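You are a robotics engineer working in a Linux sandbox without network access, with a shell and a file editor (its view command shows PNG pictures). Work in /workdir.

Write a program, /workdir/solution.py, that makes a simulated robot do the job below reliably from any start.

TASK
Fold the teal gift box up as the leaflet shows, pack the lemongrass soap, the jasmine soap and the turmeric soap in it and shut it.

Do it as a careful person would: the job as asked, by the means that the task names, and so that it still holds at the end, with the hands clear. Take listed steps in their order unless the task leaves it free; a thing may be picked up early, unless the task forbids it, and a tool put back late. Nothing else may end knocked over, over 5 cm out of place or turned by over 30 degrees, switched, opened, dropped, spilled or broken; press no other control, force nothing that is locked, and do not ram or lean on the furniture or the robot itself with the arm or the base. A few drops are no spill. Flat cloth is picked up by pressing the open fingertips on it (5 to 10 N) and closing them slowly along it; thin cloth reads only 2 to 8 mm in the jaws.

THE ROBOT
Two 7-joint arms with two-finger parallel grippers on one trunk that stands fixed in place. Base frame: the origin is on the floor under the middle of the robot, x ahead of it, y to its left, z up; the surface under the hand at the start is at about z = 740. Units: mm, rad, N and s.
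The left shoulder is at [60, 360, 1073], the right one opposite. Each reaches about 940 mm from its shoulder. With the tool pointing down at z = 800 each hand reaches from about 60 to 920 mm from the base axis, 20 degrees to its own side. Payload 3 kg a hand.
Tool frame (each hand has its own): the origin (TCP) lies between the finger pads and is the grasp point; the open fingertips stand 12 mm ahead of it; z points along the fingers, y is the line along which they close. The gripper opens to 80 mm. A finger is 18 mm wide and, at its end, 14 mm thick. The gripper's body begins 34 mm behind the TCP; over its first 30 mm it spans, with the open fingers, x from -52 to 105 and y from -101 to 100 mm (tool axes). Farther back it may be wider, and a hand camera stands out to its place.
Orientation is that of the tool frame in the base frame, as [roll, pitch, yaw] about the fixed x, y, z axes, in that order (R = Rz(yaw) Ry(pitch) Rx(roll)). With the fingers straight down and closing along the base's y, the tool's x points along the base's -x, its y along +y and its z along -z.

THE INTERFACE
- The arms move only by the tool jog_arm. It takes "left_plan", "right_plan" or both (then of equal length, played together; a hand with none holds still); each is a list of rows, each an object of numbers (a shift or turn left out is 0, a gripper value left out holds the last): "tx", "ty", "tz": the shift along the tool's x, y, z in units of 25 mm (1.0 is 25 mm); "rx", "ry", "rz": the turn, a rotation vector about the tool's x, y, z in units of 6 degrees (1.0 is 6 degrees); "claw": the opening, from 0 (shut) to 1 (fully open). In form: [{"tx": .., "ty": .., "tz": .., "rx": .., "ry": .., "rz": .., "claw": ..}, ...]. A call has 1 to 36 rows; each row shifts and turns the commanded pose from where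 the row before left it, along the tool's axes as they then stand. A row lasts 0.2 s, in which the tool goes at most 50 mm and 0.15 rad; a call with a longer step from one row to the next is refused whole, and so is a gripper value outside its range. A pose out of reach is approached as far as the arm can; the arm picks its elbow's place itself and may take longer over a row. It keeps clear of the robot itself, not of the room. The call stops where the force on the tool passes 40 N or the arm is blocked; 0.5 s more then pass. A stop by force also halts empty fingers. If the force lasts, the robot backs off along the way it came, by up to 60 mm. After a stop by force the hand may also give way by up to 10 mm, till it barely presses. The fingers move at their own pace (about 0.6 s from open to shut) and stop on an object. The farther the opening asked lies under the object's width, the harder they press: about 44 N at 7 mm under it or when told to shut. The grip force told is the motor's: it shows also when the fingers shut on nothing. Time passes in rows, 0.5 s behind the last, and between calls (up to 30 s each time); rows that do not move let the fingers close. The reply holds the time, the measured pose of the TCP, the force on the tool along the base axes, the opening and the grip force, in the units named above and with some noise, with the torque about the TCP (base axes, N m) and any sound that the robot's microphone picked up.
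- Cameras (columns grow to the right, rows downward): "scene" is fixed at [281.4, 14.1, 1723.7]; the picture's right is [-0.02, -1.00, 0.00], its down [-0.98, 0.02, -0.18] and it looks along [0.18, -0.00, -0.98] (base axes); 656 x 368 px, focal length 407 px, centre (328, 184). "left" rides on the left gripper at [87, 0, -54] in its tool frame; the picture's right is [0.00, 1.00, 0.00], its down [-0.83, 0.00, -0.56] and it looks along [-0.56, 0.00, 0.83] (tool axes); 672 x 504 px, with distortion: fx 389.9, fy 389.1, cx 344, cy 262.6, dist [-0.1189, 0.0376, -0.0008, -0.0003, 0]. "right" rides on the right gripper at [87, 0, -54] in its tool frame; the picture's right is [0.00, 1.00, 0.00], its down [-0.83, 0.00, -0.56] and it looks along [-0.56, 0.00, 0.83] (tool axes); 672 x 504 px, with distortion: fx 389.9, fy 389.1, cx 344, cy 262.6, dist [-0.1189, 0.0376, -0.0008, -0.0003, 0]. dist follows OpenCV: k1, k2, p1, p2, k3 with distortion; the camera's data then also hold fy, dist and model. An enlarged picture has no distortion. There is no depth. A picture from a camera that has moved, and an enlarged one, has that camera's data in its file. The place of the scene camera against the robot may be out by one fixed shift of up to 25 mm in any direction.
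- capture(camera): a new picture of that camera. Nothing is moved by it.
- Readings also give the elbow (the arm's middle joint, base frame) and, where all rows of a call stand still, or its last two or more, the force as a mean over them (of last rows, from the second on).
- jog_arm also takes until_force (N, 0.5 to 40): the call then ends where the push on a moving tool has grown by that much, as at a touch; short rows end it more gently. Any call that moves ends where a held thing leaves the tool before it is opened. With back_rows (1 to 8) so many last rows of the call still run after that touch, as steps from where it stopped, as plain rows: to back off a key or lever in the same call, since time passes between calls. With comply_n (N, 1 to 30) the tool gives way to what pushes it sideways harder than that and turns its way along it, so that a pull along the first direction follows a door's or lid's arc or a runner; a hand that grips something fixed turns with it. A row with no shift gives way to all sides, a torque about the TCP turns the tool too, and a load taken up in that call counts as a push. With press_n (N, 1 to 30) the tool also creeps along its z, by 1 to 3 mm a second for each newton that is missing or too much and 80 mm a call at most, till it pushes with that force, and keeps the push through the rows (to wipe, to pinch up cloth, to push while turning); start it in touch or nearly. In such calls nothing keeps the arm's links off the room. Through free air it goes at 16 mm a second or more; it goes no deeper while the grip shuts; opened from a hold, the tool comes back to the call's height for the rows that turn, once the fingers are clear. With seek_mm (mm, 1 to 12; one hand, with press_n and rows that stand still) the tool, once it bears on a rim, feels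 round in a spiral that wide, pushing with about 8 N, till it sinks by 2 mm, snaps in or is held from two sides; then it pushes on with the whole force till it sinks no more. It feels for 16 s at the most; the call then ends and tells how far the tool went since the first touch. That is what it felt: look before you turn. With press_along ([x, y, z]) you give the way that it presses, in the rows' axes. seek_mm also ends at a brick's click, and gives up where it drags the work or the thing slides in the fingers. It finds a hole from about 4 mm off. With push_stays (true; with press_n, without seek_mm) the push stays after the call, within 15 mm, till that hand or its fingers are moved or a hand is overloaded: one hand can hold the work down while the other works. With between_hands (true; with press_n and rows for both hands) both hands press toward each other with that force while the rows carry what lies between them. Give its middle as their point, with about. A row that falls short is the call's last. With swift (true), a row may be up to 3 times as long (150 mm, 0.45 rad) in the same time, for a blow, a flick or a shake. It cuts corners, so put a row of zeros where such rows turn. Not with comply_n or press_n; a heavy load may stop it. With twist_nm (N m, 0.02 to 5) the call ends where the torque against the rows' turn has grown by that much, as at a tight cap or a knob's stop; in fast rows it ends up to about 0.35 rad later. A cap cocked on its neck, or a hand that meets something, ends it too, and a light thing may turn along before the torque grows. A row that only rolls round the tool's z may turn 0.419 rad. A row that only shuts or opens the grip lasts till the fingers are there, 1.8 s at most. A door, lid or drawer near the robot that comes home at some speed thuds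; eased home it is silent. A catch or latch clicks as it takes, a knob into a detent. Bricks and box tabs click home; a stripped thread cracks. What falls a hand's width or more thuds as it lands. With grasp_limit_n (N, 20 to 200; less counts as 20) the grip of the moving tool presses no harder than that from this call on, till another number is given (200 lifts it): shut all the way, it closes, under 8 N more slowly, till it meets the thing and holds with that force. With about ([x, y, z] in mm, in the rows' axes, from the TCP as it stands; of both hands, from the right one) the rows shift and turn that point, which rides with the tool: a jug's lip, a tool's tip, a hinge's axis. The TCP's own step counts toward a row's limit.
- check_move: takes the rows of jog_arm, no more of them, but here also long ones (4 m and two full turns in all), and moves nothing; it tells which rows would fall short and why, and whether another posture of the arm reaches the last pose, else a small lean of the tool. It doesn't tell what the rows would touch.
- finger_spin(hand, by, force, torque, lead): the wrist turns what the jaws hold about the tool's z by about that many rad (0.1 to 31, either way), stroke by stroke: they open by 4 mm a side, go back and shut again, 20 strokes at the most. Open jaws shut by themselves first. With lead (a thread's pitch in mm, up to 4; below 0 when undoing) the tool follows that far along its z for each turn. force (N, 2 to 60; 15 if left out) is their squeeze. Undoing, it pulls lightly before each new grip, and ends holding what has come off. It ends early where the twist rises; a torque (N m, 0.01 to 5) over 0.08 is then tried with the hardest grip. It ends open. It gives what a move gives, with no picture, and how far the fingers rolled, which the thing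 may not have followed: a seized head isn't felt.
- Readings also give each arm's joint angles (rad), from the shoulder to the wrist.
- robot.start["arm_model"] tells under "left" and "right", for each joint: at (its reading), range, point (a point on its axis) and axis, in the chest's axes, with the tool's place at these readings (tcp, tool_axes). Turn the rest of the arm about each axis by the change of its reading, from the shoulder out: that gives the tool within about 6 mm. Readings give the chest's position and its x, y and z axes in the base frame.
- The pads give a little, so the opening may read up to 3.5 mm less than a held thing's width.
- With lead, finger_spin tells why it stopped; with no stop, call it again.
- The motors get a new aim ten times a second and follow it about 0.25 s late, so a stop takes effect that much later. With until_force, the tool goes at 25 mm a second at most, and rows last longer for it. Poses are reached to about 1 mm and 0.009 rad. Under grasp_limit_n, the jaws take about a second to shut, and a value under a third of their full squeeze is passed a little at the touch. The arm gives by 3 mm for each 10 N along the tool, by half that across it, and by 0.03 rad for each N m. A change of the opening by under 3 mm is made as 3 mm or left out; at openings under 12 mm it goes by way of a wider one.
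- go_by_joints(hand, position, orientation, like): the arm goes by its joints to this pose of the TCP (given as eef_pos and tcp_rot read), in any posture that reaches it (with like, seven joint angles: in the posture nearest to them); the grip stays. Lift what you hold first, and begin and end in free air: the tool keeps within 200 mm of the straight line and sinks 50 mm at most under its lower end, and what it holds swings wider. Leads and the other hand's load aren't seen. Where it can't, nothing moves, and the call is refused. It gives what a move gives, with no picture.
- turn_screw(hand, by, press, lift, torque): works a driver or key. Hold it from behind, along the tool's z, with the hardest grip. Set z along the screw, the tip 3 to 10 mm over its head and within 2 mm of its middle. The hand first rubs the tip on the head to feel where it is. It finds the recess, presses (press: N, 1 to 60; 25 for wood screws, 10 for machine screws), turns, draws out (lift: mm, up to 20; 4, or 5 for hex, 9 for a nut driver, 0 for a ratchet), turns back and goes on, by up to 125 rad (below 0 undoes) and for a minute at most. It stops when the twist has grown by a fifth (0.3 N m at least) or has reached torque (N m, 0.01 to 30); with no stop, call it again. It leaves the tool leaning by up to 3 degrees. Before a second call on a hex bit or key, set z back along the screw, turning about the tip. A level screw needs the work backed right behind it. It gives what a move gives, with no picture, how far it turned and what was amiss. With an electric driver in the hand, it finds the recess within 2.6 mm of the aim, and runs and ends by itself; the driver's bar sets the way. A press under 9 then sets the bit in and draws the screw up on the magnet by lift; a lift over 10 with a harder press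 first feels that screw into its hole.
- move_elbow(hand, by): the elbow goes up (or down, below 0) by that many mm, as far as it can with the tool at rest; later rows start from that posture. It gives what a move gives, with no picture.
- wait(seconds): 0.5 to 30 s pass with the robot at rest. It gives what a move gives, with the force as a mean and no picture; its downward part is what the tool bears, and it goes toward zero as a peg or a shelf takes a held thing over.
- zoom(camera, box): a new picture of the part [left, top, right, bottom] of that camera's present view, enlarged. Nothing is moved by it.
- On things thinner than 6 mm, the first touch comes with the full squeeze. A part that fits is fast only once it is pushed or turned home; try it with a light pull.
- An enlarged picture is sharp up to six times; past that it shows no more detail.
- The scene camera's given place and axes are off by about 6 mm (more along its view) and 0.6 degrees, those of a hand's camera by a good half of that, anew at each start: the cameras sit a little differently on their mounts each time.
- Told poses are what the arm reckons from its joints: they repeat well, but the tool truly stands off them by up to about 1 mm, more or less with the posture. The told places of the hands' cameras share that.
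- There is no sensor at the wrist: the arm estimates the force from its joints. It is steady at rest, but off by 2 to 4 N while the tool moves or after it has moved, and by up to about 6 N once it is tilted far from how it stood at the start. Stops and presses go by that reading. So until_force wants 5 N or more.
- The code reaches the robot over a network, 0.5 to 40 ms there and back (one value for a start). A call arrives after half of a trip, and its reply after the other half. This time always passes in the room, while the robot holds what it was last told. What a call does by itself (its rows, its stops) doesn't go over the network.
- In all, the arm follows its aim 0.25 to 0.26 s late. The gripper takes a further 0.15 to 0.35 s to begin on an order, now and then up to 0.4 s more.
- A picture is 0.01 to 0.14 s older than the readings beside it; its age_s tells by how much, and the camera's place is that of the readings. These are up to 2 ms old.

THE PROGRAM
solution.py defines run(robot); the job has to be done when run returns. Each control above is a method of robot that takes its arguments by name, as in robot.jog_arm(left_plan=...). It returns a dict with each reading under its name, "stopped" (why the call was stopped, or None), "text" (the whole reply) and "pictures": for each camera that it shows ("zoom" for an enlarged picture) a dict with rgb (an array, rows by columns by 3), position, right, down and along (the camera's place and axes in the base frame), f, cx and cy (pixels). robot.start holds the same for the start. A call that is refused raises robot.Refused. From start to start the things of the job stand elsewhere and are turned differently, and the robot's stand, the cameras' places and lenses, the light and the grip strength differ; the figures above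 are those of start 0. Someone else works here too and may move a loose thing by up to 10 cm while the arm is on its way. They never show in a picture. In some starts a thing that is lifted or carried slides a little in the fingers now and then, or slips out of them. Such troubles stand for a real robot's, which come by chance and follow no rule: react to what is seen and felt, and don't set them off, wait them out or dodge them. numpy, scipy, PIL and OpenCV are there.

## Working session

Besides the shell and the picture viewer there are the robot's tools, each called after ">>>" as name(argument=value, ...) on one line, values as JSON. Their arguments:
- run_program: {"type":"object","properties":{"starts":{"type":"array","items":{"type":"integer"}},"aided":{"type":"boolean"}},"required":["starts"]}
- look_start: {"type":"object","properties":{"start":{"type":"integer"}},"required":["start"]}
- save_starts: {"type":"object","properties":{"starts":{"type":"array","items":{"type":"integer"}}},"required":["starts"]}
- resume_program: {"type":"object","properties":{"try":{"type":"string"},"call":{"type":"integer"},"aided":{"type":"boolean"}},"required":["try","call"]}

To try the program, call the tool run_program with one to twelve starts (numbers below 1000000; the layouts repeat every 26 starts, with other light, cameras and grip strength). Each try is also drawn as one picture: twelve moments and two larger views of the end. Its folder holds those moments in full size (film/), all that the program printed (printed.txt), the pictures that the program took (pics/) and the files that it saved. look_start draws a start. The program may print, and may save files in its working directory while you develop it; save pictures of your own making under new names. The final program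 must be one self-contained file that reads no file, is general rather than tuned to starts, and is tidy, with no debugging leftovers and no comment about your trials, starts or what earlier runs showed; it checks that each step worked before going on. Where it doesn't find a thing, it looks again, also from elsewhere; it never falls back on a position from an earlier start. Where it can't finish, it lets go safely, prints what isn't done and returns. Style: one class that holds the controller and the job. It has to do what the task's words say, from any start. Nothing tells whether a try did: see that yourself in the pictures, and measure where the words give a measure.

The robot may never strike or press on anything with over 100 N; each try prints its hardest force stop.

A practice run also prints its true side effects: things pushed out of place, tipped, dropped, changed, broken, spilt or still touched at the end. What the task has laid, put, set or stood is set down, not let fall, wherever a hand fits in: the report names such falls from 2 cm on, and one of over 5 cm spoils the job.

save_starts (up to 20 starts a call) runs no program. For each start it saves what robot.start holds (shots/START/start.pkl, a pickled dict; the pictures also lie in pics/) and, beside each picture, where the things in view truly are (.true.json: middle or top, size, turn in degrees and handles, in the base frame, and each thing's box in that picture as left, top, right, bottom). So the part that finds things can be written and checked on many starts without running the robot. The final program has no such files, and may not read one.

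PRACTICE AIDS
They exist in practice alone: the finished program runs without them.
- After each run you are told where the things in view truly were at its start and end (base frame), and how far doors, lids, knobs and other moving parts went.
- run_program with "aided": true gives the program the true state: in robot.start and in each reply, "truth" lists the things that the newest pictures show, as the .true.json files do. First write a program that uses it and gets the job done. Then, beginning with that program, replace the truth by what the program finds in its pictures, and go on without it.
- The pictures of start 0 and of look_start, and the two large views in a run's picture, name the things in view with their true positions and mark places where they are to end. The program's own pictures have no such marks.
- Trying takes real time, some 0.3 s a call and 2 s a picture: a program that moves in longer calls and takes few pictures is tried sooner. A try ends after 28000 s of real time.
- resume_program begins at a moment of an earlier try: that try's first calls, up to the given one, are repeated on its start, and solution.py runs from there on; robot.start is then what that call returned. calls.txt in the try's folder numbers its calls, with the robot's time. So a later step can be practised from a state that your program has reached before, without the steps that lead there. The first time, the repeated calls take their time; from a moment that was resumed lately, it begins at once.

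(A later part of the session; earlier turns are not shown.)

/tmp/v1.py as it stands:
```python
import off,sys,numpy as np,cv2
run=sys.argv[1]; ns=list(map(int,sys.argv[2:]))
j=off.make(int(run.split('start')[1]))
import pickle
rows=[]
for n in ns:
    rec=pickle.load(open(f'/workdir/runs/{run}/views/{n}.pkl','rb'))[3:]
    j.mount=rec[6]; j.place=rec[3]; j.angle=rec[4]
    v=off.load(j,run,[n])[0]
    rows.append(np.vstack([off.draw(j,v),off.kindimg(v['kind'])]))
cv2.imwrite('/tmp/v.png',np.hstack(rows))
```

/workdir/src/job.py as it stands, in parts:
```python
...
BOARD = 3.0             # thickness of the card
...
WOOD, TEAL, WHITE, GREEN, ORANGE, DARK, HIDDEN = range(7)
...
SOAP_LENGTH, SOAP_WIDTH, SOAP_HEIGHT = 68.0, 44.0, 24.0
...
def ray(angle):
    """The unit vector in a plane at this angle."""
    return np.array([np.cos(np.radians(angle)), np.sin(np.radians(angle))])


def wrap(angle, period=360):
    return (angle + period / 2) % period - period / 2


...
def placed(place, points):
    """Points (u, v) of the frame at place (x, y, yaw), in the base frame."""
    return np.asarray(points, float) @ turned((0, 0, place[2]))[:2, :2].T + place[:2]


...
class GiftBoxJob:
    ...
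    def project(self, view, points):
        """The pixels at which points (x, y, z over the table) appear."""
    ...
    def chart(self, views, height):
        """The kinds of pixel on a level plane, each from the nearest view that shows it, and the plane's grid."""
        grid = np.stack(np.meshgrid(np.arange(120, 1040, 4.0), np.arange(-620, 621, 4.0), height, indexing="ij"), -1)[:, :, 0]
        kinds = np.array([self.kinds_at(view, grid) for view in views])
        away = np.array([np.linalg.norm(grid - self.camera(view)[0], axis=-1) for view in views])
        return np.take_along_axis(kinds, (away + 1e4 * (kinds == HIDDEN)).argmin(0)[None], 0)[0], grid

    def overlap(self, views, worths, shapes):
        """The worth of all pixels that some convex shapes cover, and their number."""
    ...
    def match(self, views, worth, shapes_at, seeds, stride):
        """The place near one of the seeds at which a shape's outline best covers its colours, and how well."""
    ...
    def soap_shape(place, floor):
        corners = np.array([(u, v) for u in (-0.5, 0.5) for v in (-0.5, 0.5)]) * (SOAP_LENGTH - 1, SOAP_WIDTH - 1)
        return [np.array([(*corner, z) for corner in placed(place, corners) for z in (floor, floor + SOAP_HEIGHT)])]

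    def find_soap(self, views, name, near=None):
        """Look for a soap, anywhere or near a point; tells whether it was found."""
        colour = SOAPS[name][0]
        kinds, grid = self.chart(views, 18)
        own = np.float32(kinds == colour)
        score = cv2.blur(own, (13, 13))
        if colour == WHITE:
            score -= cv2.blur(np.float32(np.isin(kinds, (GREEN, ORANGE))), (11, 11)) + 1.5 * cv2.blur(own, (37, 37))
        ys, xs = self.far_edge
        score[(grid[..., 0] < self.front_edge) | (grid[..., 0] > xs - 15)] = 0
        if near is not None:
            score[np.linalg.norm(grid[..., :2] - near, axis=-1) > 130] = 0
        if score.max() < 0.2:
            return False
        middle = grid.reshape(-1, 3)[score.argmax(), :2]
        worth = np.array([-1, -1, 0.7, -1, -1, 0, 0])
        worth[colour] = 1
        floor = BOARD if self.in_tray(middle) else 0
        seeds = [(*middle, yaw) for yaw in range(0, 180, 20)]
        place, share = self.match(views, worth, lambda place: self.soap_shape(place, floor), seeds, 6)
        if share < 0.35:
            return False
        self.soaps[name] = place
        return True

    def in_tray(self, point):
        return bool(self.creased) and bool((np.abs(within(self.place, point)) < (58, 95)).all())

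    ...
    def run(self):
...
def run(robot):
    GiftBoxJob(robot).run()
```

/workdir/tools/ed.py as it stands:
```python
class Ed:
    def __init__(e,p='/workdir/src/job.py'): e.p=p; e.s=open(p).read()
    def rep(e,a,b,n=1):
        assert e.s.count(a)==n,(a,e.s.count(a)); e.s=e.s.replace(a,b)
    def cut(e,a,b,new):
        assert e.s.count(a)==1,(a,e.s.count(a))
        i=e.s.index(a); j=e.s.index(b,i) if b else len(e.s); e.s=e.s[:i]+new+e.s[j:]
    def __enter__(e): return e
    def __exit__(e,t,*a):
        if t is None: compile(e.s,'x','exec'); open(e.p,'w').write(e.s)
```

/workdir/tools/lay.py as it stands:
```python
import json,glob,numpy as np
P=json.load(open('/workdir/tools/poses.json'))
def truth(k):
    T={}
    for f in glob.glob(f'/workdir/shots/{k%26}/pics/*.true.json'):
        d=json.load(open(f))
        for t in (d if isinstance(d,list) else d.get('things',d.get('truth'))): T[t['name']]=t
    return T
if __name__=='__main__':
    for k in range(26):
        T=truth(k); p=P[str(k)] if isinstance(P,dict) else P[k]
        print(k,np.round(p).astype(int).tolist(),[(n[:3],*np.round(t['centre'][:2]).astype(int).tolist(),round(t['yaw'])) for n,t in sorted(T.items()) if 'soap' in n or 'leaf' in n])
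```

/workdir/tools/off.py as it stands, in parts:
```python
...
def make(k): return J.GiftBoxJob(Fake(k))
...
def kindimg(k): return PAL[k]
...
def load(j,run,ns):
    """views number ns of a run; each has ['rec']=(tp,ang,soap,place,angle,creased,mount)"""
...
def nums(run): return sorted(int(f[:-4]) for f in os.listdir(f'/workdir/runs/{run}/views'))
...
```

View /tmp/v.png

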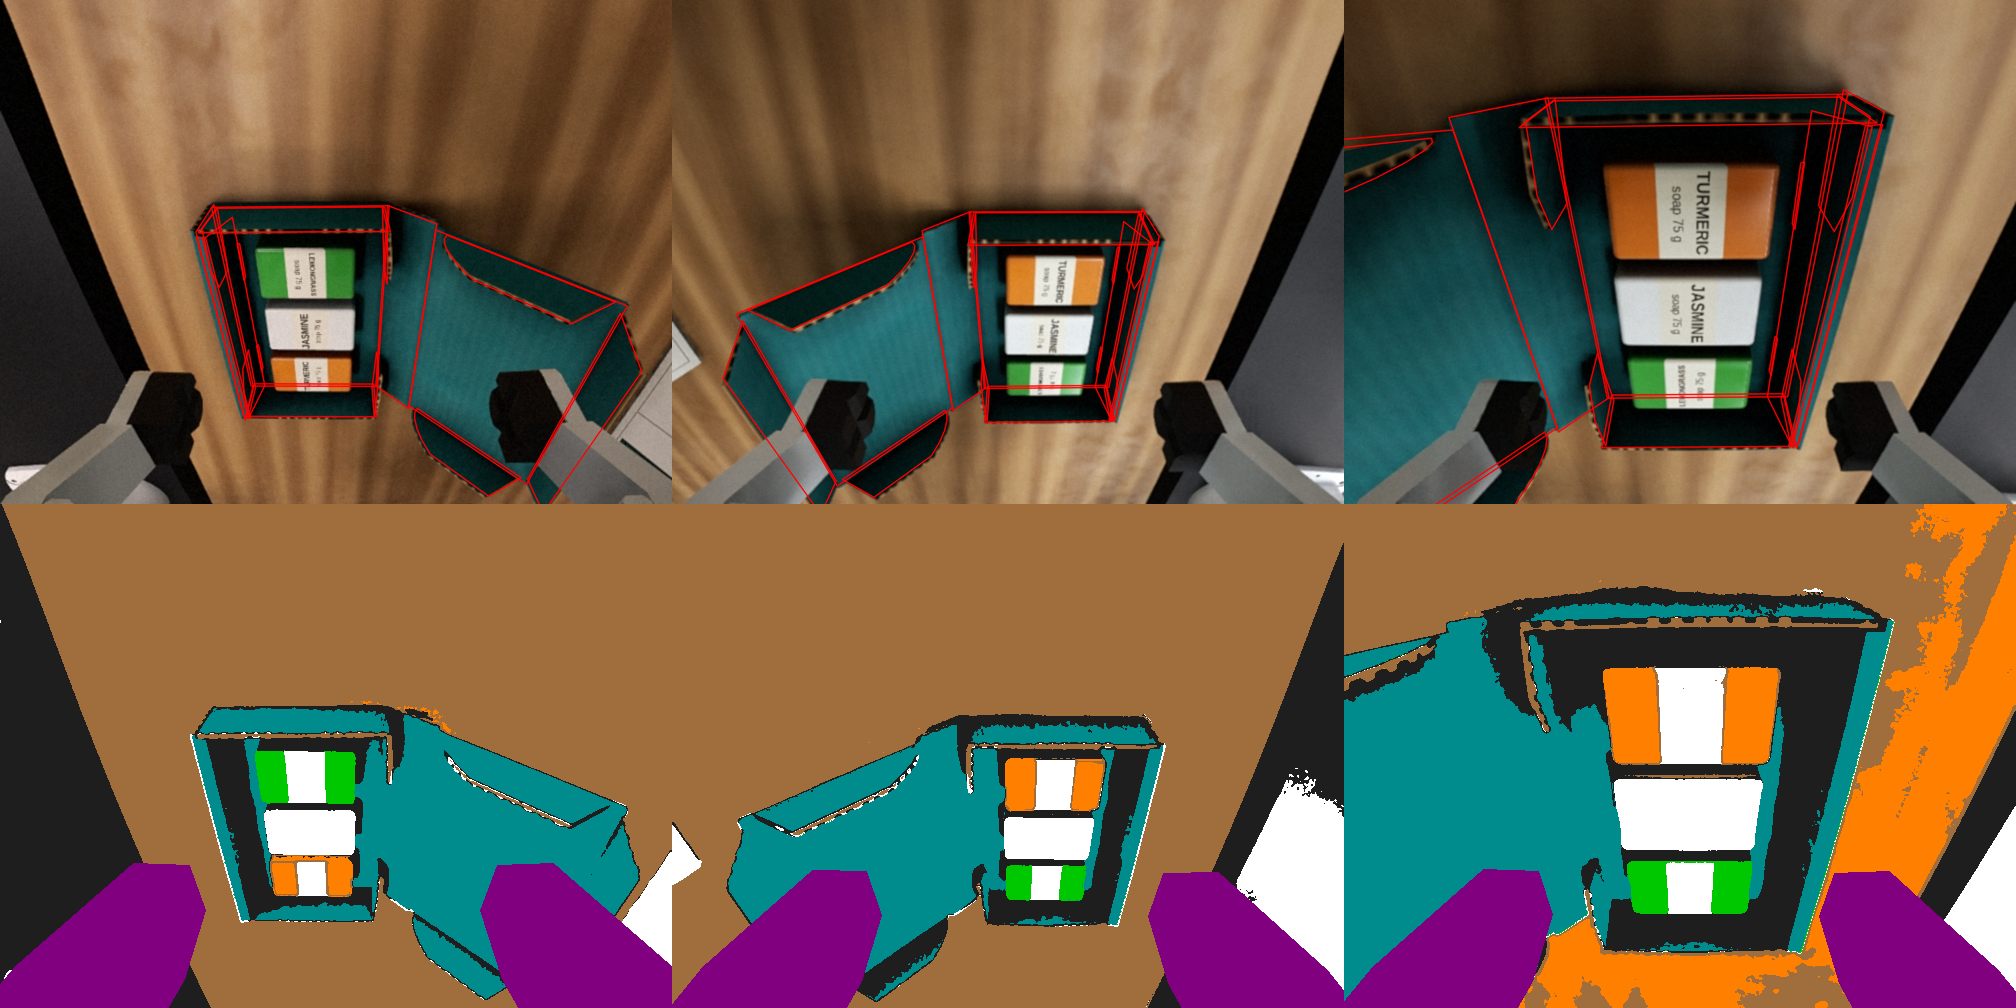

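```bash
cd /workdir && ls -d runs/*/views | tr '\n' ' '; cat > /tmp/s1.py <<'E'
import off,sys,numpy as np,cv2,glob,pickle,os
import job as J
from multiprocessing import Pool
def one(run):
    j=off.make(int(run.split('start')[1])); out=[]
    for n in off.nums(run)[::2]:
        try: v=off.load(j,run,[n])[0]
        except Exception as e: continue
        tp,ang,soap,place,angle,creased,mount=v['rec']; j.mount=mount
        im=cv2.GaussianBlur(v['rgb'].astype(np.float32),(0,0),0.8)
        col=np.log((im[...,::2]+3)/(im[...,1:2]+3)); kind=((col[...,None,:]-J.COLOURS)**2).sum(-1).argmin(-1)
        d=im[...,0]-im[...,2]; m=np.zeros(d.shape,np.uint8); big=m.copy()
        t=soap.get('turmeric')
        if t is None: continue
        pl=np.r_[t['centre'][:2],t['yaw']+90]; z=t['centre'][2]-740+12
        for s in(1,-1):
            c=np.array([(*J.placed(pl,(s*u,w)),z) for u in(18,29) for w in(-17,17)]); p=j.project(v,c)
            if np.abs(p).max()<2000: cv2.fillConvexPoly(m,cv2.convexHull(p.astype(np.int32)),1)
        c=np.array([(*J.placed(pl,(u,w)),zz) for u in(-45,45) for w in(-35,35) for zz in(0,z)]); p=j.project(v,c)
        cv2.fillConvexPoly(big,cv2.convexHull(p.astype(np.int32)),1)
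        m=(m>0)&(v['kind']!=J.HIDDEN)
        w=d[(kind==J.WOOD)]; wo=d[(kind==J.WOOD)&(big==0)]
        if len(wo)<1000: continue
        p50,p90=np.percentile(w,(50,90))
        sw=d[m&(kind==J.WOOD)]
        out.append((run,n,m.sum(),len(sw)/max(m.sum(),1),np.median(sw)/p50 if len(sw) else 0,np.median(sw)/p90 if len(sw) else 0,np.percentile(wo,99.8)/p50,np.percentile(wo,99.8)/p90))
    return out
runs=[r.split('/')[-2] for r in sorted(glob.glob('/workdir/runs/*/views'))]
with Pool(8) as p: R=sum(p.map(one,runs),[])
print(len(R))
A=np.array([r[2:] for r in R])
print('wood max/p50',np.percentile(A[:,4],(50,90,99,100)).round(2),'wood max/p90',np.percentile(A[:,5],(50,90,99,100)).round(2))
for r in R:
    if r[2]>60 and r[3]>0.25 and r[4]>1.1: print(r[0],r[1],r[2],*np.round(r[3:],2))
E
nproc; time ./py /tmp/s1.py
```

```text
runs/058_start0/views runs/061_start0/views runs/062_start10/views runs/062_start22/views runs/062_start25/views runs/062_start5/views runs/062_start8/views runs/063_start0/views runs/063_start10/views runs/063_start5/views runs/064_start10/views 2
481
wood max/p50 [1.23 1.36 1.75 2.04] wood max/p90 [1.08 1.13 1.22 1.26]
058_start0 6 278 0.42 1.64 1.45 1.22 1.08
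058_start0 14 371 0.25 1.51 1.38 1.16 1.06
058_start0 56 687 0.34 2.15 1.96 1.15 1.05
058_start0 60 705 0.35 2.09 1.91 1.17 1.06
058_start0 68 522 1.0 1.93 1.74 1.19 1.07
058_start0 71 703 0.31 2.15 1.97 1.15 1.05
058_start0 75 672 0.29 2.09 1.91 1.17 1.07
058_start0 82 703 0.31 2.15 1.97 1.15 1.05
058_start0 86 678 0.3 2.1 1.93 1.16 1.06
058_start0 93 703 0.31 2.15 1.97 1.15 1.05
058_start0 117 515 1.0 1.89 1.71 1.18 1.06
058_start0 120 695 0.36 2.08 1.91 1.15 1.06
058_start0 131 707 0.36 2.08 1.91 1.16 1.06
058_start0 153 508 1.0 1.9 1.72 1.17 1.06
058_start0 156 656 0.36 2.08 1.91 1.15 1.06
058_start0 179 510 1.0 1.89 1.71 1.18 1.06
058_start0 182 698 0.32 2.09 1.91 1.15 1.06
058_start0 204 501 1.0 1.89 1.72 1.17 1.06
058_start0 207 695 0.32 2.07 1.89 1.15 1.06
058_start0 230 514 1.0 1.9 1.72 1.18 1.07
058_start0 233 705 0.34 2.09 1.92 1.15 1.06
061_start0 5 302 0.44 1.63 1.45 1.22 1.08
061_start0 13 381 0.42 1.86 1.7 1.16 1.06
061_start0 55 717 0.33 2.15 1.97 1.15 1.05
061_start0 67 695 0.35 2.16 1.98 1.15 1.05
061_start0 137 521 1.0 1.89 1.71 1.18 1.07
061_start0 140 698 0.35 2.1 1.92 1.16 1.06
061_start0 152 695 0.39 2.1 1.93 1.15 1.06
061_start0 171 521 1.0 1.87 1.69 1.18 1.07
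061_start0 174 711 0.36 2.09 1.92 1.16 1.06
061_start0 186 669 0.35 2.08 1.91 1.15 1.06
061_start0 207 507 1.0 1.87 1.69 1.18 1.07
061_start0 210 690 0.37 2.08 1.91 1.16 1.06
061_start0 228 507 1.0 1.86 1.68 1.18 1.06
061_start0 231 711 0.35 2.09 1.92 1.15 1.06
061_start0 243 701 0.38 2.1 1.93 1.15 1.06
061_start0 262 501 1.0 1.88 1.7 1.18 1.07
061_start0 265 690 0.36 2.1 1.93 1.16 1.06
061_start0 277 720 0.38 2.11 1.93 1.15 1.05
061_start0 289 687 0.34 2.11 1.93 1.15 1.06
061_start0 301 695 0.33 2.1 1.92 1.16 1.06
061_start0 313 687 0.32 2.11 1.93 1.16 1.06
061_start0 339 524 1.0 1.82 1.65 1.18 1.07
061_start0 342 713 0.39 2.08 1.91 1.16 1.06
061_start0 348 517 1.0 1.88 1.7 1.18 1.07
061_start0 351 711 0.34 2.09 1.92 1.16 1.06
061_start0 357 522 1.0 1.89 1.7 1.18 1.07
061_start0 360 692 0.34 2.1 1.92 1.15 1.06
061_start0 366 507 1.0 1.88 1.7 1.18 1.06
061_start0 369 702 0.32 2.09 1.91 1.16 1.06
061_start0 375 501 1.0 1.88 1.7 1.18 1.07
061_start0 378 726 0.35 2.09 1.92 1.15 1.06
061_start0 384 501 1.0 1.88 1.7 1.18 1.06
061_start0 387 675 0.32 2.09 1.92 1.16 1.06
062_start10 14 315 1.0 1.9 1.44 1.39 1.05
062_start10 70 284 0.74 1.85 1.53 1.33 1.1
062_start10 82 155 0.82 1.73 1.35 1.36 1.06
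062_start22 14 269 0.62 1.51 1.37 1.15 1.04
062_start22 38 254 0.26 1.66 1.5 1.17 1.06
062_start22 58 241 0.26 1.63 1.47 1.17 1.06
062_start25 13 124 1.0 1.82 1.63 1.25 1.12
062_start5 35 4048 0.41 2.2 1.72 1.37 1.07
062_start5 105 531 0.51 2.18 1.9 1.25 1.09
062_start5 123 531 0.51 2.19 1.91 1.25 1.09
062_start5 139 523 0.53 2.19 1.92 1.25 1.09
062_start5 155 531 0.51 2.17 1.89 1.25 1.09
062_start5 173 539 0.5 2.2 1.92 1.25 1.09
062_start8 89 310 0.29 1.86 1.57 1.33 1.12
062_start8 101 221 0.97 1.51 1.29 1.38 1.17
062_start8 113 200 0.98 1.63 1.29 1.43 1.13
062_start8 125 195 0.89 1.84 1.45 1.44 1.13
062_start8 137 214 0.96 1.96 1.57 1.43 1.15
063_start0 5 297 0.45 1.65 1.46 1.22 1.08
063_start0 13 326 0.96 1.69 1.54 1.16 1.05
063_start0 58 105 0.27 1.82 1.66 1.18 1.07
063_start10 14 294 1.0 1.86 1.42 1.38 1.05
063_start10 61 273 0.84 1.76 1.31 1.43 1.07
063_start10 74 150 1.0 1.89 1.5 1.34 1.06
063_start10 112 123 1.0 1.72 1.38 1.32 1.06
063_start5 35 4075 0.39 2.18 1.7 1.37 1.07
063_start5 73 532 0.5 2.25 1.96 1.27 1.11
063_start5 250 512 0.51 2.16 1.9 1.23 1.08
063_start5 294 167 0.96 1.82 1.43 1.38 1.08
063_start5 306 226 0.77 1.84 1.44 1.38 1.08
064_start10 546 4350 0.3 2.77 1.65 1.83 1.09
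064_start10 685 274 0.27 1.79 1.63 1.21 1.1
064_start10 706 4256 0.37 2.88 1.67 1.89 1.1
real	0m30.999s
user	0m55.339s
sys	0m1.281s
```

```bash
cd /workdir && cat > tools/soaptest.py <<'E'
"""re-run all logged find_soap calls"""
import off,sys,numpy as np,cv2,glob,pickle,os,re
import job as J
from multiprocessing import Pool
def one(run):
    j=off.make(int(run.split('start')[1])); out=[]; seen=set()
    sts=sorted(glob.glob(f'/workdir/runs/{run}/state*.pkl'))
    st=[pickle.load(open(s,'rb'))['job'] for s in sts]; st=[s for s in st if s['front_edge'] is not None]
    if not st: return []
    j.front_edge,j.far_edge=st[0]['front_edge'],st[0]['far_edge']
    for l in open(f'/workdir/runs/{run}/log.txt'):
        m=re.match(r'\s+soap (\w+) (\[.*?\])',l)
        if not m: continue
        name,ns=m.group(1),eval(m.group(2))
        if ns[0]>620 and run.startswith('064'): continue
        if len(sys.argv)>2 and ns[0]<int(sys.argv[2]): continue
        rec=pickle.load(open(f'/workdir/runs/{run}/views/{ns[-1]}.pkl','rb'))[3:]
        j.mount=rec[6]
        V=off.load(j,run,ns); tp,ang,soap,place,angle,creased,mount=V[-1]['rec']; j.place=place; j.angle=angle; j.creased=creased
        for nm in ([name] if len(ns)!=2 else [k for k in soap if k==name or soap[k]['centre'][2]>754]):
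            t=soap.get(nm)
            if t is None: continue
            near=None if len(ns)>2 else np.array(t['centre'][:2])+(5,-5)
            r=j.find_soap(V,nm,near); p=j.soaps.get(nm)
            out.append((run,ns,nm,r,np.r_[p[:2]-t['centre'][:2],J.wrap(p[2]-t['yaw']+90,180)] if r else np.full(3,99.),t['centre'][2]-740,getattr(j,'share',0)))
    return out
runs=[r.split('/')[-2] for r in sorted(glob.glob(f'/workdir/runs/{sys.argv[1] if len(sys.argv)>1 else "*"}*/views'))]
with Pool(2) as p: R=sum(p.map(one,runs,1),[])
for lab,f in(('close',lambda r:len(r[1])==1 and r[5]<14),('over',lambda r:len(r[1])>2 and r[5]<14),('tray',lambda r:r[5]>=14),('standby',lambda r:len(r[1])==2 and r[5]<14)):
    A=np.abs(np.array([r[4] for r in R if f(r)]))
    if len(A): print(lab,len(A),'median',np.median(A,0).round(1),'p90',np.percentile(A,90,0).round(1),'share',np.percentile([r[6] for r in R if f(r) and r[3]],(0,10,50)).round(2))
for r in R:
    if np.abs(r[4]).max()>3.5: print(*r[:4],r[4].round(1),r[5],round(r[6],2))
E
./py - <<'E'
from ed import Ed
with Ed() as e:
    e.rep("        if share < 0.35:\n","        self.share = share\n        if share < 0.35:\n")
E
time ./py tools/soaptest.py
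```

```text
close 20 median [0.7 0.8 0.6] p90 [1.3 1.9 1.2] share [0.36 0.39 0.78]
over 87 median [0.8 0.4 0.7] p90 [2.1 1.1 1.5] share [0.36 0.57 0.72]
tray 25 median [ 3.  14.7 74.9] p90 [119.8  30.6  89.6] share [0.48 0.57 0.65]
standby 3 median [99. 99. 99.] p90 [99. 99. 99.] share [0.53 0.53 0.53]
062_start25 [28, 29, 31, 32] turmeric False [99. 99. 99.] 12.0 0.29
062_start25 [34, 35, 37, 38] turmeric True [-4.6 -4.  -5.5] 12.0 0.36
064_start10 [394, 395] jasmine False [99. 99. 99.] 12.0 -0.0
064_start10 [435, 436] jasmine False [99. 99. 99.] 12.0 0.02
064_start10 [495, 496] jasmine True [-0.2 -0.3 -3.7] 12.0 0.53
064_start10 [517, 518] lemongrass True [  1.2 -14.7   0.4] 15.0 0.72
064_start10 [517, 518] jasmine True [0.4 3.5 0.1] 15.0 0.68
064_start10 [539, 540] lemongrass True [  0.7 -15.    0.2] 15.0 0.72
064_start10 [539, 540] jasmine True [-0.9  3.1 49.4] 15.0 0.66
064_start10 [539, 540] turmeric True [ 1.6 17.4 -0.8] 15.0 0.65
064_start10 [546] turmeric True [-116.2   19.9  -89.5] 15.0 0.8
064_start10 [550] turmeric True [ 14.   19.9 -88.1] 15.0 0.48
064_start10 [554] turmeric True [-4.4 13.8 86.4] 15.0 0.64
064_start10 [564, 565, 567, 568] turmeric False [99. 99. 99.] 15.0 0.71
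064_start10 [570, 571, 573, 574] turmeric True [ 2.  27.1  0.2] 15.0 0.54
064_start10 [577] turmeric True [-2.4 14.2 89.4] 15.0 0.64
064_start10 [581] turmeric True [-120.8   29.2   74.9] 15.0 0.61
064_start10 [585] turmeric True [ 9.6 18.2 89.5] 15.0 0.63
064_start10 [589] turmeric True [-122.4    4.4   88.7] 15.0 0.76
064_start10 [595, 596, 598, 599] turmeric False [99. 99. 99.] 15.0 0.76
064_start10 [601, 602, 604, 605] turmeric True [  3.   31.5 -66. ] 15.0 0.57
064_start10 [608] turmeric True [11.6 16.4 88.2] 15.0 0.66
064_start10 [612] turmeric True [-118.2    1.3  -89.6] 15.0 0.89
064_start10 [616] turmeric True [  4.3  22.8 -88.6] 15.0 0.66
064_start10 [620] turmeric True [-123.5   -0.7  -88.9] 15.0 0.66
real	0m29.095s
user	0m47.400s
sys	0m0.564s
```

```bash
cd /workdir && ./py - <<'E'
from ed import Ed
with Ed() as e:
    e.cut("        red, green, blue = np.moveaxis(image, -1, 0)","        kind[(light < 45)",
"""        red, green, blue = np.moveaxis(image, -1, 0) / np.percentile(np.r_[(image[..., 0] - image[..., 2])[kind == WOOD], 90], 90)
        kind[(kind == WHITE) & (red - blue > 0.47)] = WOOD
        kind[(kind == WHITE) & (np.minimum(green - red, green - blue) > 0.17)] = GREEN
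        kind[(kind == WHITE) & (blue - red > 0.3)] = TEAL
        kind[(kind == WOOD) & (red - blue > 1.28)] = ORANGE
""")
    e.cut("    @staticmethod\n    def soap_shape","    def find_soap(",
'''    @staticmethod
    def soap_ends(place, floor):
        """The corners of the two ends that a soap's paper band leaves bare."""
        return [np.array([(*placed(place, (way * u / 2, v / 2)), z) for u in (SOAP_BAND, SOAP_LENGTH - 1)
                          for v in (1 - SOAP_WIDTH, SOAP_WIDTH - 1) for z in (floor, floor + SOAP_HEIGHT)]) for way in (1, -1)]

''')
    e.rep("SOAP_LENGTH, SOAP_WIDTH, SOAP_HEIGHT = 68.0, 44.0, 24.0","SOAP_LENGTH, SOAP_WIDTH, SOAP_HEIGHT, SOAP_BAND = 68.0, 44.0, 24.0, 26.0")
    e.rep("worth = np.array([-1, -1, 0.7, -1, -1, 0, 0])","worth = np.array([-1, -1, 0, -0.3, -0.3, 0, 0])")
    e.rep("self.soap_shape(place, floor)","self.soap_ends(place, floor)")
E
grep -n "kind\[(light" -B8 -A2 src/job.py; time ./py tools/soaptest.py; ./py /tmp/v1.py 064_start10 565 567 568
```

```text
323-        kind = ((colour[..., None, :] - COLOURS) ** 2).sum(-1).argmin(-1).astype(np.uint8)
324-        # The lamp's gloss pales a colour but leaves the differences of its parts.
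325-        light = image.sum(-1)
326-        red, green, blue = np.moveaxis(image, -1, 0) / np.percentile(np.r_[(image[..., 0] - image[..., 2])[kind == WOOD], 90], 90)
327-        kind[(kind == WHITE) & (red - blue > 0.47)] = WOOD
328-        kind[(kind == WHITE) & (np.minimum(green - red, green - blue) > 0.17)] = GREEN
329-        kind[(kind == WHITE) & (blue - red > 0.3)] = TEAL
330-        kind[(kind == WOOD) & (red - blue > 1.28)] = ORANGE
331:        kind[(light < 45) | ((kind == WHITE) & (light < 0.75 * np.median(light)))] = DARK
332-        for sign in SIDE.values():
333-            corners = np.array([(x, sign * (opening / 2 + y), z) for x in (-9.5, 9.5)
close 20 median [0.9 1.1 0.5] p90 [99. 99. 99.] share [0.41 0.58 0.68]
over 87 median [0.6 0.4 0.8] p90 [2.  1.3 1.5] share [0.44 0.52 0.65]
tray 25 median [1.4 1.4 0.7] p90 [99. 99. 99.] share [0.37 0.38 0.57]
standby 3 median [99. 99. 99.] p90 [99. 99. 99.] share [0.63 0.63 0.63]
058_start0 [36] turmeric False [99. 99. 99.] 12.0 -0.14
061_start0 [35] turmeric False [99. 99. 99.] 12.0 -0.13
062_start25 [28, 29, 31, 32] turmeric True [-0.1  3.3  3.9] 12.0 0.6
063_start0 [35] turmeric False [99. 99. 99.] 12.0 -0.14
064_start10 [394, 395] jasmine False [99. 99. 99.] 12.0 -0.0
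064_start10 [435, 436] jasmine False [99. 99. 99.] 12.0 0.01
064_start10 [495, 496] jasmine True [-2.   4.2  8.4] 12.0 0.63
064_start10 [517, 518] jasmine True [  0.   20.  -66.4] 15.0 0.71
064_start10 [539, 540] jasmine True [  0.   14.6 -64.7] 15.0 0.72
064_start10 [539, 540] turmeric True [1.4 5.8 0.6] 15.0 0.51
064_start10 [550] turmeric False [99. 99. 99.] 15.0 0.19
064_start10 [554] turmeric False [99. 99. 99.] 15.0 0.2
064_start10 [564, 565, 567, 568] turmeric False [99. 99. 99.] 15.0 0.53
064_start10 [570, 571, 573, 574] turmeric True [2.6 4.3 1.4] 15.0 0.37
064_start10 [585] turmeric False [99. 99. 99.] 15.0 0.32
064_start10 [589] turmeric True [2.3 0.2 4.1] 15.0 0.51
064_start10 [595, 596, 598, 599] turmeric False [99. 99. 99.] 15.0 0.51
064_start10 [601, 602, 604, 605] turmeric True [ 2.7  6.3 -0.4] 15.0 0.38
real	0m34.344s
user	0m55.401s
sys	0m0.508s
```

View /tmp/v.png

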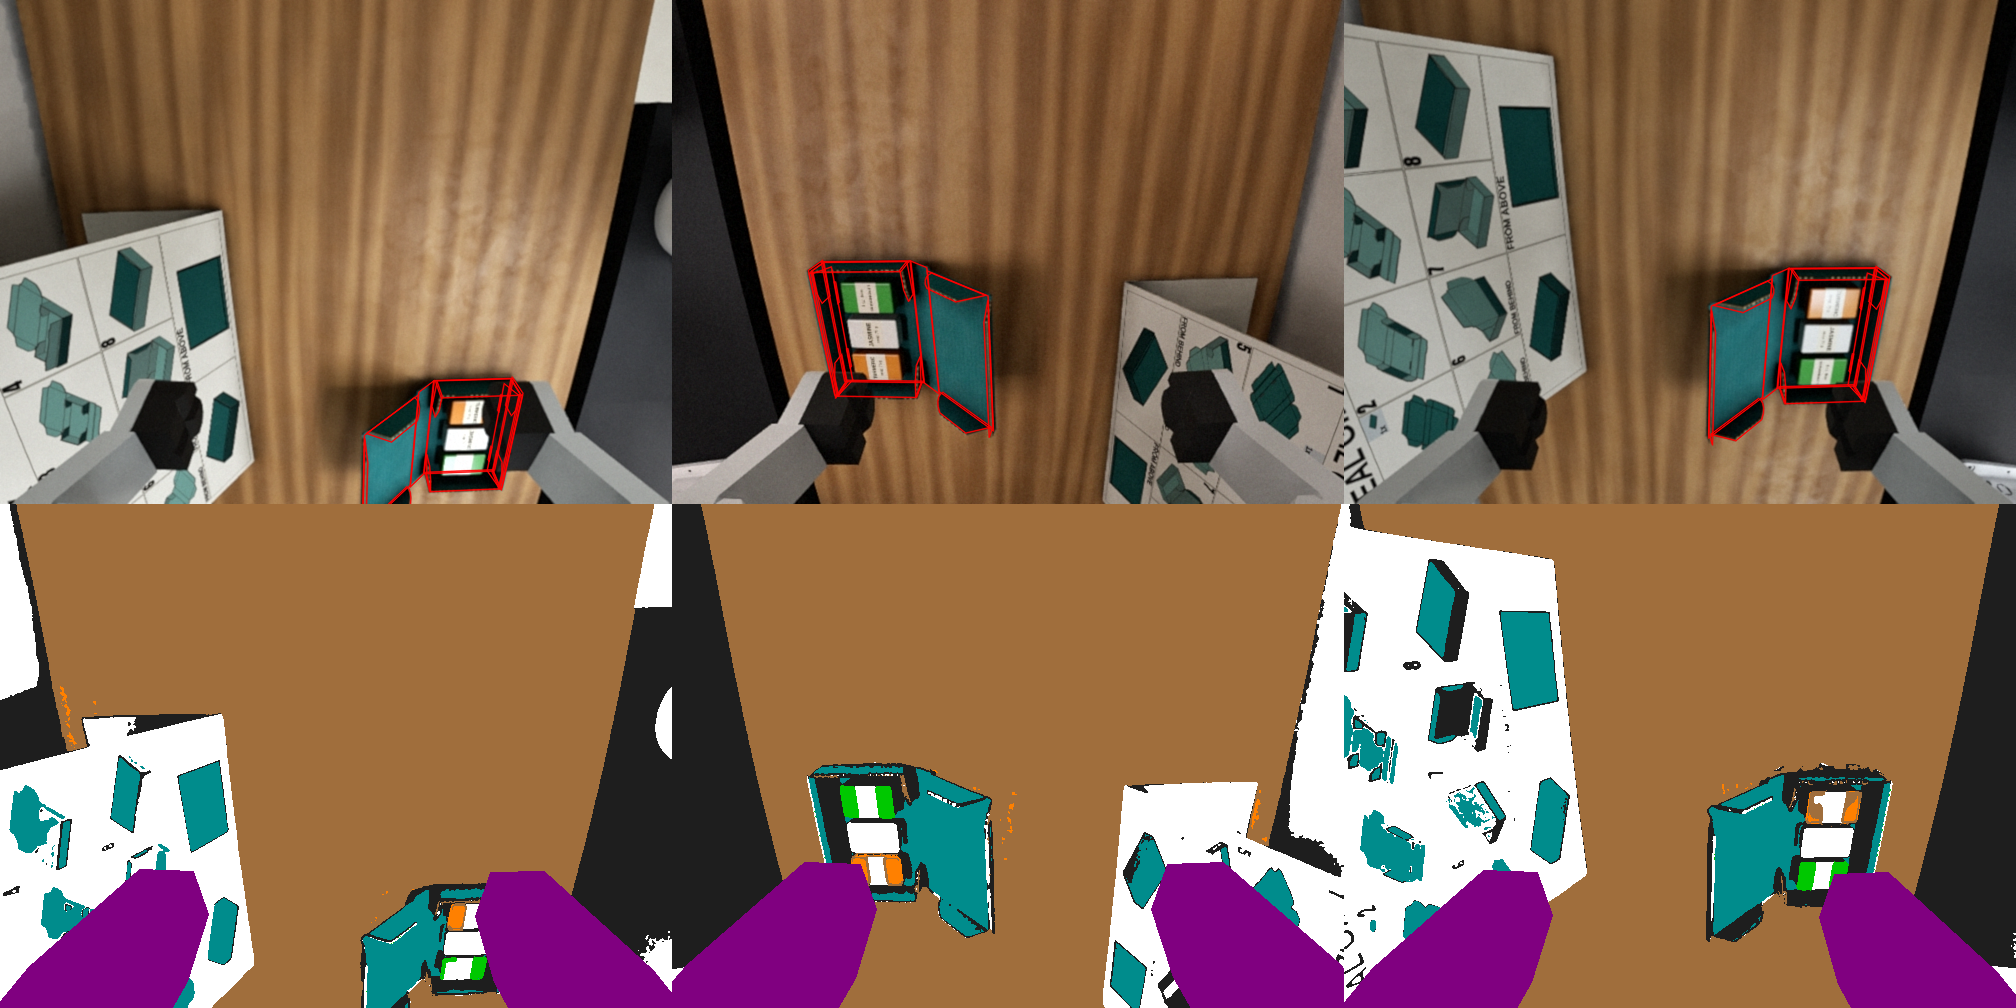

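```bash
cd /workdir && ./py /tmp/v1.py 058_start0 36 && cp /tmp/v.png /tmp/a.png && ./py /tmp/v1.py 064_start10 550 554 && ./py -c "
import cv2,numpy as np
cv2.imwrite('/tmp/v.png',cv2.resize(np.hstack([cv2.imread('/tmp/a.png'),cv2.imread('/tmp/v.png')]),None,fx=.7,fy=.7))"
cat > /tmp/s2.py <<'E'
import off,sys,numpy as np,cv2,glob,pickle,os
import job as J
from multiprocessing import Pool
def one(run):
    j=off.make(int(run.split('start')[1])); out=[]; rng=np.random.default_rng(0)
    for n in off.nums(run):
        try: v=off.load(j,run,[n])[0]
        except Exception as e: continue
        tp,ang,soap,place,angle,creased,mount=v['rec']; j.mount=mount
        im=cv2.GaussianBlur(v['rgb'].astype(np.float32),(0,0),0.8)
        col=np.log((im[...,::2]+3)/(im[...,1:2]+3)); kind=((col[...,None,:]-J.COLOURS)**2).sum(-1).argmin(-1)
        d=im[...,0]-im[...,2]; m=np.zeros(d.shape,np.uint8); big=m.copy()
        t=soap.get('turmeric')
        if t is None or not mount['left'].any(): continue
        pl=np.r_[t['centre'][:2],t['yaw']+90]; z=t['centre'][2]-740+12
        for s in(1,-1):
            c=np.array([(*J.placed(pl,(s*u,w)),z) for u in(18,29) for w in(-17,17)]); p=j.project(v,c)
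            if np.abs(p).max()<2000: cv2.fillConvexPoly(m,cv2.convexHull(p.astype(np.int32)),1)
        c=np.array([(*J.placed(pl,(u,w)),zz) for u in(-45,45) for w in(-35,35) for zz in(0,z)]); p=j.project(v,c)
        cv2.fillConvexPoly(big,cv2.convexHull(p.astype(np.int32)),1)
        m=(m>0)&(v['kind']!=J.HIDDEN)&(im[...,0]>im[...,2]+15)&(im.sum(-1)>45)
        wo=((kind==J.WOOD)|(kind==J.ORANGE))&(big==0)&(v['kind']!=J.HIDDEN)&(im.sum(-1)>45)
        if wo.sum()<1000: continue
        W=im[wo]; S=im[m]
        if len(S)>80: out.append((run,n,np.median(im[(kind==J.WOOD)],0),np.percentile(d[kind==J.WOOD],90),W[rng.choice(len(W),300)],S[rng.choice(len(S),60)]))
    return out
runs=[r.split('/')[-2] for r in sorted(glob.glob('/workdir/runs/*/views'))]
with Pool(2) as p: R=sum(p.map(one,runs),[])
pickle.dump(R,open('/tmp/orange.pkl','wb')); print(len(R))
E
./py /tmp/s2.py
cat > /tmp/s3.py <<'E'
import pickle,numpy as np,cv2
R=pickle.load(open('/tmp/orange.pkl','rb'))
def plot(f,xr,yr):
    im=np.full((500,500,3),255,np.uint8)
    for k,c in((4,(160,110,60)),(5,(0,0,255))):
        for r in R:
            x,y=f(r[k],r); 
            X=((x-xr[0])/(xr[1]-xr[0])*499).clip(0,499).astype(int); Y=(499-(y-yr[0])/(yr[1]-yr[0])*499).clip(0,499).astype(int); im[Y,X]=c
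    for i in range(11):
        cv2.putText(im,f'{xr[0]+(xr[1]-xr[0])*i/10:.2g}',(i*50,495),0,.35,(0,0,0)); cv2.putText(im,f'{yr[0]+(yr[1]-yr[0])*i/10:.2g}',(0,499-i*50),0,.35,(0,0,0))
    return im
def f1(p,r): return (p[:,0]-p[:,2])/r[3],(p[:,0]-p[:,1])/(p[:,0]-p[:,2])
def f2(p,r):
    q=p/r[2]; return np.log((q[:,0]+.02)/(q[:,1]+.02)),np.log((q[:,2]+.05)/(q[:,1]+.02))
def f3(p,r): return (p[:,0]-p[:,1])/(r[2][0]-r[2][1])*(r[2][0]-r[2][2])/r[3],np.log((p[:,0]+3)/(p[:,1]+3))-np.log((r[2][0]+3)/(r[2][1]+3))
cv2.imwrite('/tmp/w.png',np.hstack([plot(f1,(0,2.5),(0,1)),plot(f2,(-.4,.6),(-1.4,.6)),plot(f3,(0,3),(-.4,.6))]))
E
./py /tmp/s3.py
```

```text
445
```

View /tmp/v.png

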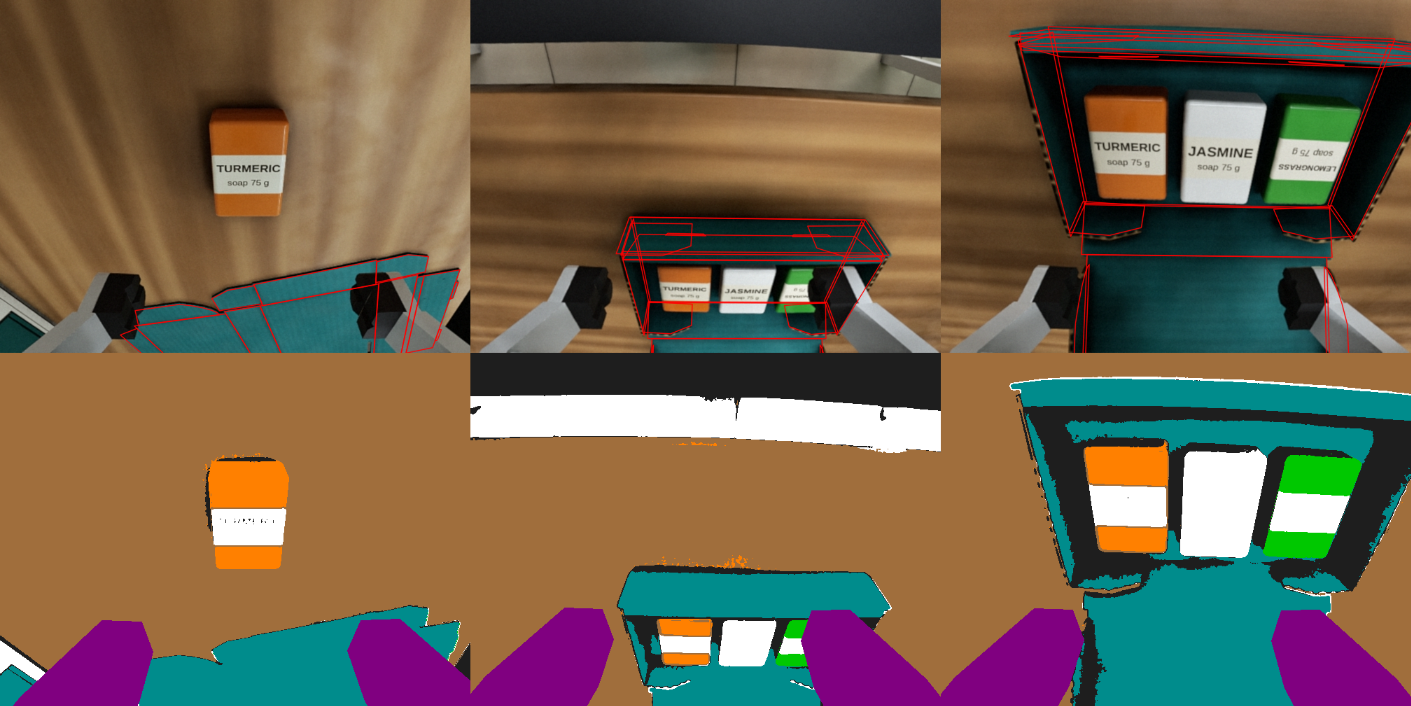

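View /tmp/w.png

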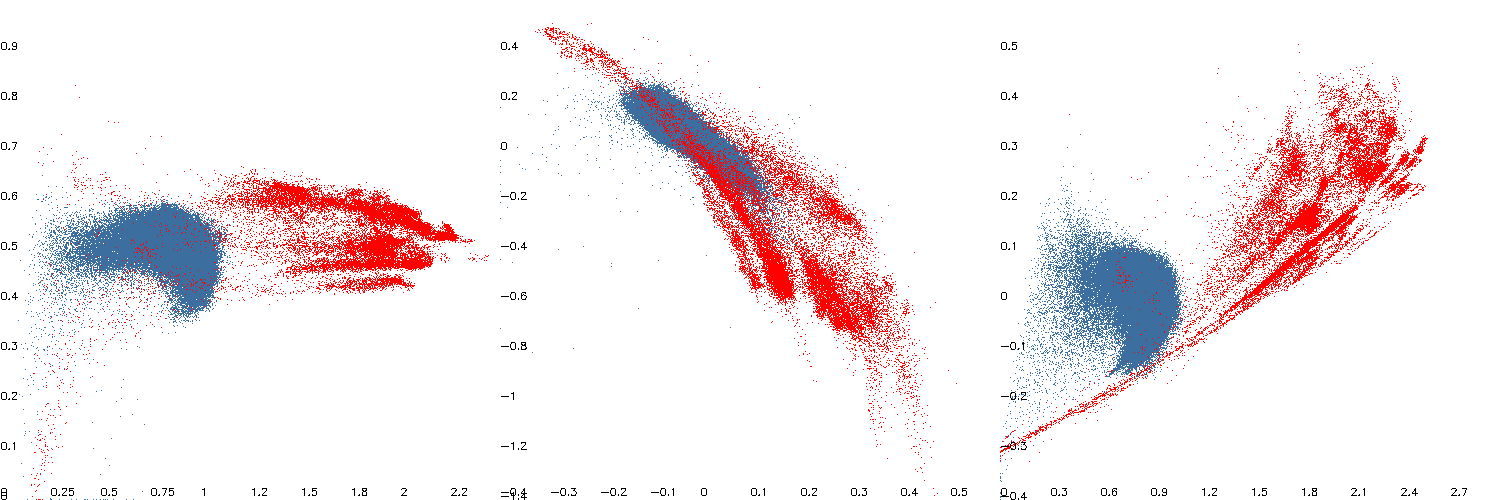

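```bash
cd /workdir && ./py - <<'E'
from ed import Ed
with Ed() as e:
    e.cut("        red, green, blue = np.moveaxis(image, -1, 0)","        kind[(light < 45)",
"""        red, green, blue = np.moveaxis(image, -1, 0)
        warmth, redness = (np.percentile(np.r_[(red - other)[kind == WOOD], 60], 90) for other in (blue, green))
        kind[(kind == WHITE) & (red - blue > 0.47 * warmth)] = WOOD
        kind[(kind == WHITE) & (np.minimum(green - red, green - blue) > 0.17 * warmth)] = GREEN
        kind[(kind == WHITE) & (blue - red > 0.3 * warmth)] = TEAL
        kind[(kind == WOOD) & (red - green > 1.25 * redness)] = ORANGE
""")
    e.cut("    @staticmethod\n    def soap_ends","    def find_soap(",
'''    @staticmethod
    def soap_ends(place, heights):
        """The corners of the two ends that a soap's paper band leaves bare."""
        return [np.array([(*placed(place, (way * u / 2, v / 2)), z) for u in (SOAP_BAND, SOAP_LENGTH - 1)
                          for v in (1 - SOAP_WIDTH, SOAP_WIDTH - 1) for z in heights]) for way in (1, -1)]

''')
    e.cut("        worth = np.array([-1, -1, 0, -0.3","        self.share",
"""        worth = np.array([-1, -1, 0, -1, -1, -0.2, 0])
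        worth[colour] = 1
        heights = (BOARD + 18, BOARD + SOAP_HEIGHT) if self.in_tray(middle) else (0, SOAP_HEIGHT)   # walls hide its sides
        seeds = [(*(middle + shift * ray(yaw)), yaw) for yaw in range(0, 180, 15) for shift in (-24, -12, 0, 12, 24)]
        place, share = self.match(views, worth, lambda place: self.soap_ends(place, heights), seeds, 6)
""")
E
time ./py tools/soaptest.py
```

```text
close 20 median [0.6 0.6 0.4] p90 [1.3 2.  1. ] share [0.47 0.6  0.7 ]
over 87 median [0.6 0.3 0.8] p90 [2.1 1.3 1.6] share [0.41 0.53 0.67]
tray 25 median [0.9 0.8 0.8] p90 [ 4.3  7.8 28.3] share [0.47 0.58 0.76]
standby 3 median [99. 99. 99.] p90 [99. 99. 99.] share [0.62 0.62 0.62]
062_start25 [28, 29, 31, 32] turmeric True [-0.2  2.6  4. ] 12.0 0.63
064_start10 [394, 395] jasmine False [99. 99. 99.] 12.0 0.0
064_start10 [435, 436] jasmine False [99. 99. 99.] 12.0 -0.22
064_start10 [495, 496] jasmine True [-1.8  3.8  8.5] 12.0 0.62
064_start10 [539, 540] jasmine True [  3.   11.9 -46.1] 15.0 0.66
064_start10 [550] turmeric True [ 5.1  1.2 -1. ] 15.0 0.47
064_start10 [564, 565, 567, 568] turmeric False [99. 99. 99.] 15.0 0.08
064_start10 [595, 596, 598, 599] turmeric False [99. 99. 99.] 15.0 0.08
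real	0m37.064s
user	0m58.732s
sys	0m0.706s
```

```bash
cd /workdir && cat > /tmp/s4.py <<'E'
import off,sys,numpy as np,cv2,pickle,glob
import job as J
run='064_start10'; j=off.make(10)
st=pickle.load(open(f'runs/{run}/state14.pkl','rb'))['job']; j.__dict__.update(st)
V=off.load(j,run,[539,540]); tp,ang,soap,place,angle,creased,mount=V[-1]['rec']
t=soap['jasmine']; tr=np.r_[t['centre'][:2],t['yaw']+90]
print(j.find_soap(V,'jasmine',tr[:2]),j.soaps['jasmine'],j.share,tr)
worth = np.array([-1, -1, 1, -1, -1, -0.2, 0]); W=[cv2.GaussianBlur(np.float32(worth)[v["kind"]], (0, 0), 1.5) for v in V]
for p in(tr,j.soaps['jasmine']): print(j.overlap(V,W,j.soap_ends(p,(21,27))))
def sc(V,colour):
    kinds,grid=j.chart(V,18); own=np.float32(kinds==colour); score=cv2.blur(own,(13,13))
    if colour==J.WHITE: score -= cv2.blur(np.float32(np.isin(kinds, (J.GREEN, J.ORANGE))), (11, 11)) + 1.5 * cv2.blur(own, (37, 37))
    ys,xs=j.far_edge; score[(grid[..., 0] < j.front_edge) | (grid[..., 0] > xs - 15)] = 0
    print(score.max(),grid.reshape(-1,3)[score.argmax()]); return off.kindimg(kinds)
a=sc(V,J.WHITE); b=sc(off.load(j,run,[564,565,567,568]),J.ORANGE)
cv2.imwrite('/tmp/v.png',cv2.resize(np.hstack([a,b]),None,fx=2.5,fy=2.5,interpolation=0))
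E
./py /tmp/s4.py
```

```text
True [361.035086    12.93779789 133.85475827] 0.6639955919506227 [358.   1. 180.]
(4516.171410085866, 5148.0)
(3752.2390901129693, 5651.0)
0.3908455 [364.  12.  18.]
0.2366864 [312. -52.  18.]
```

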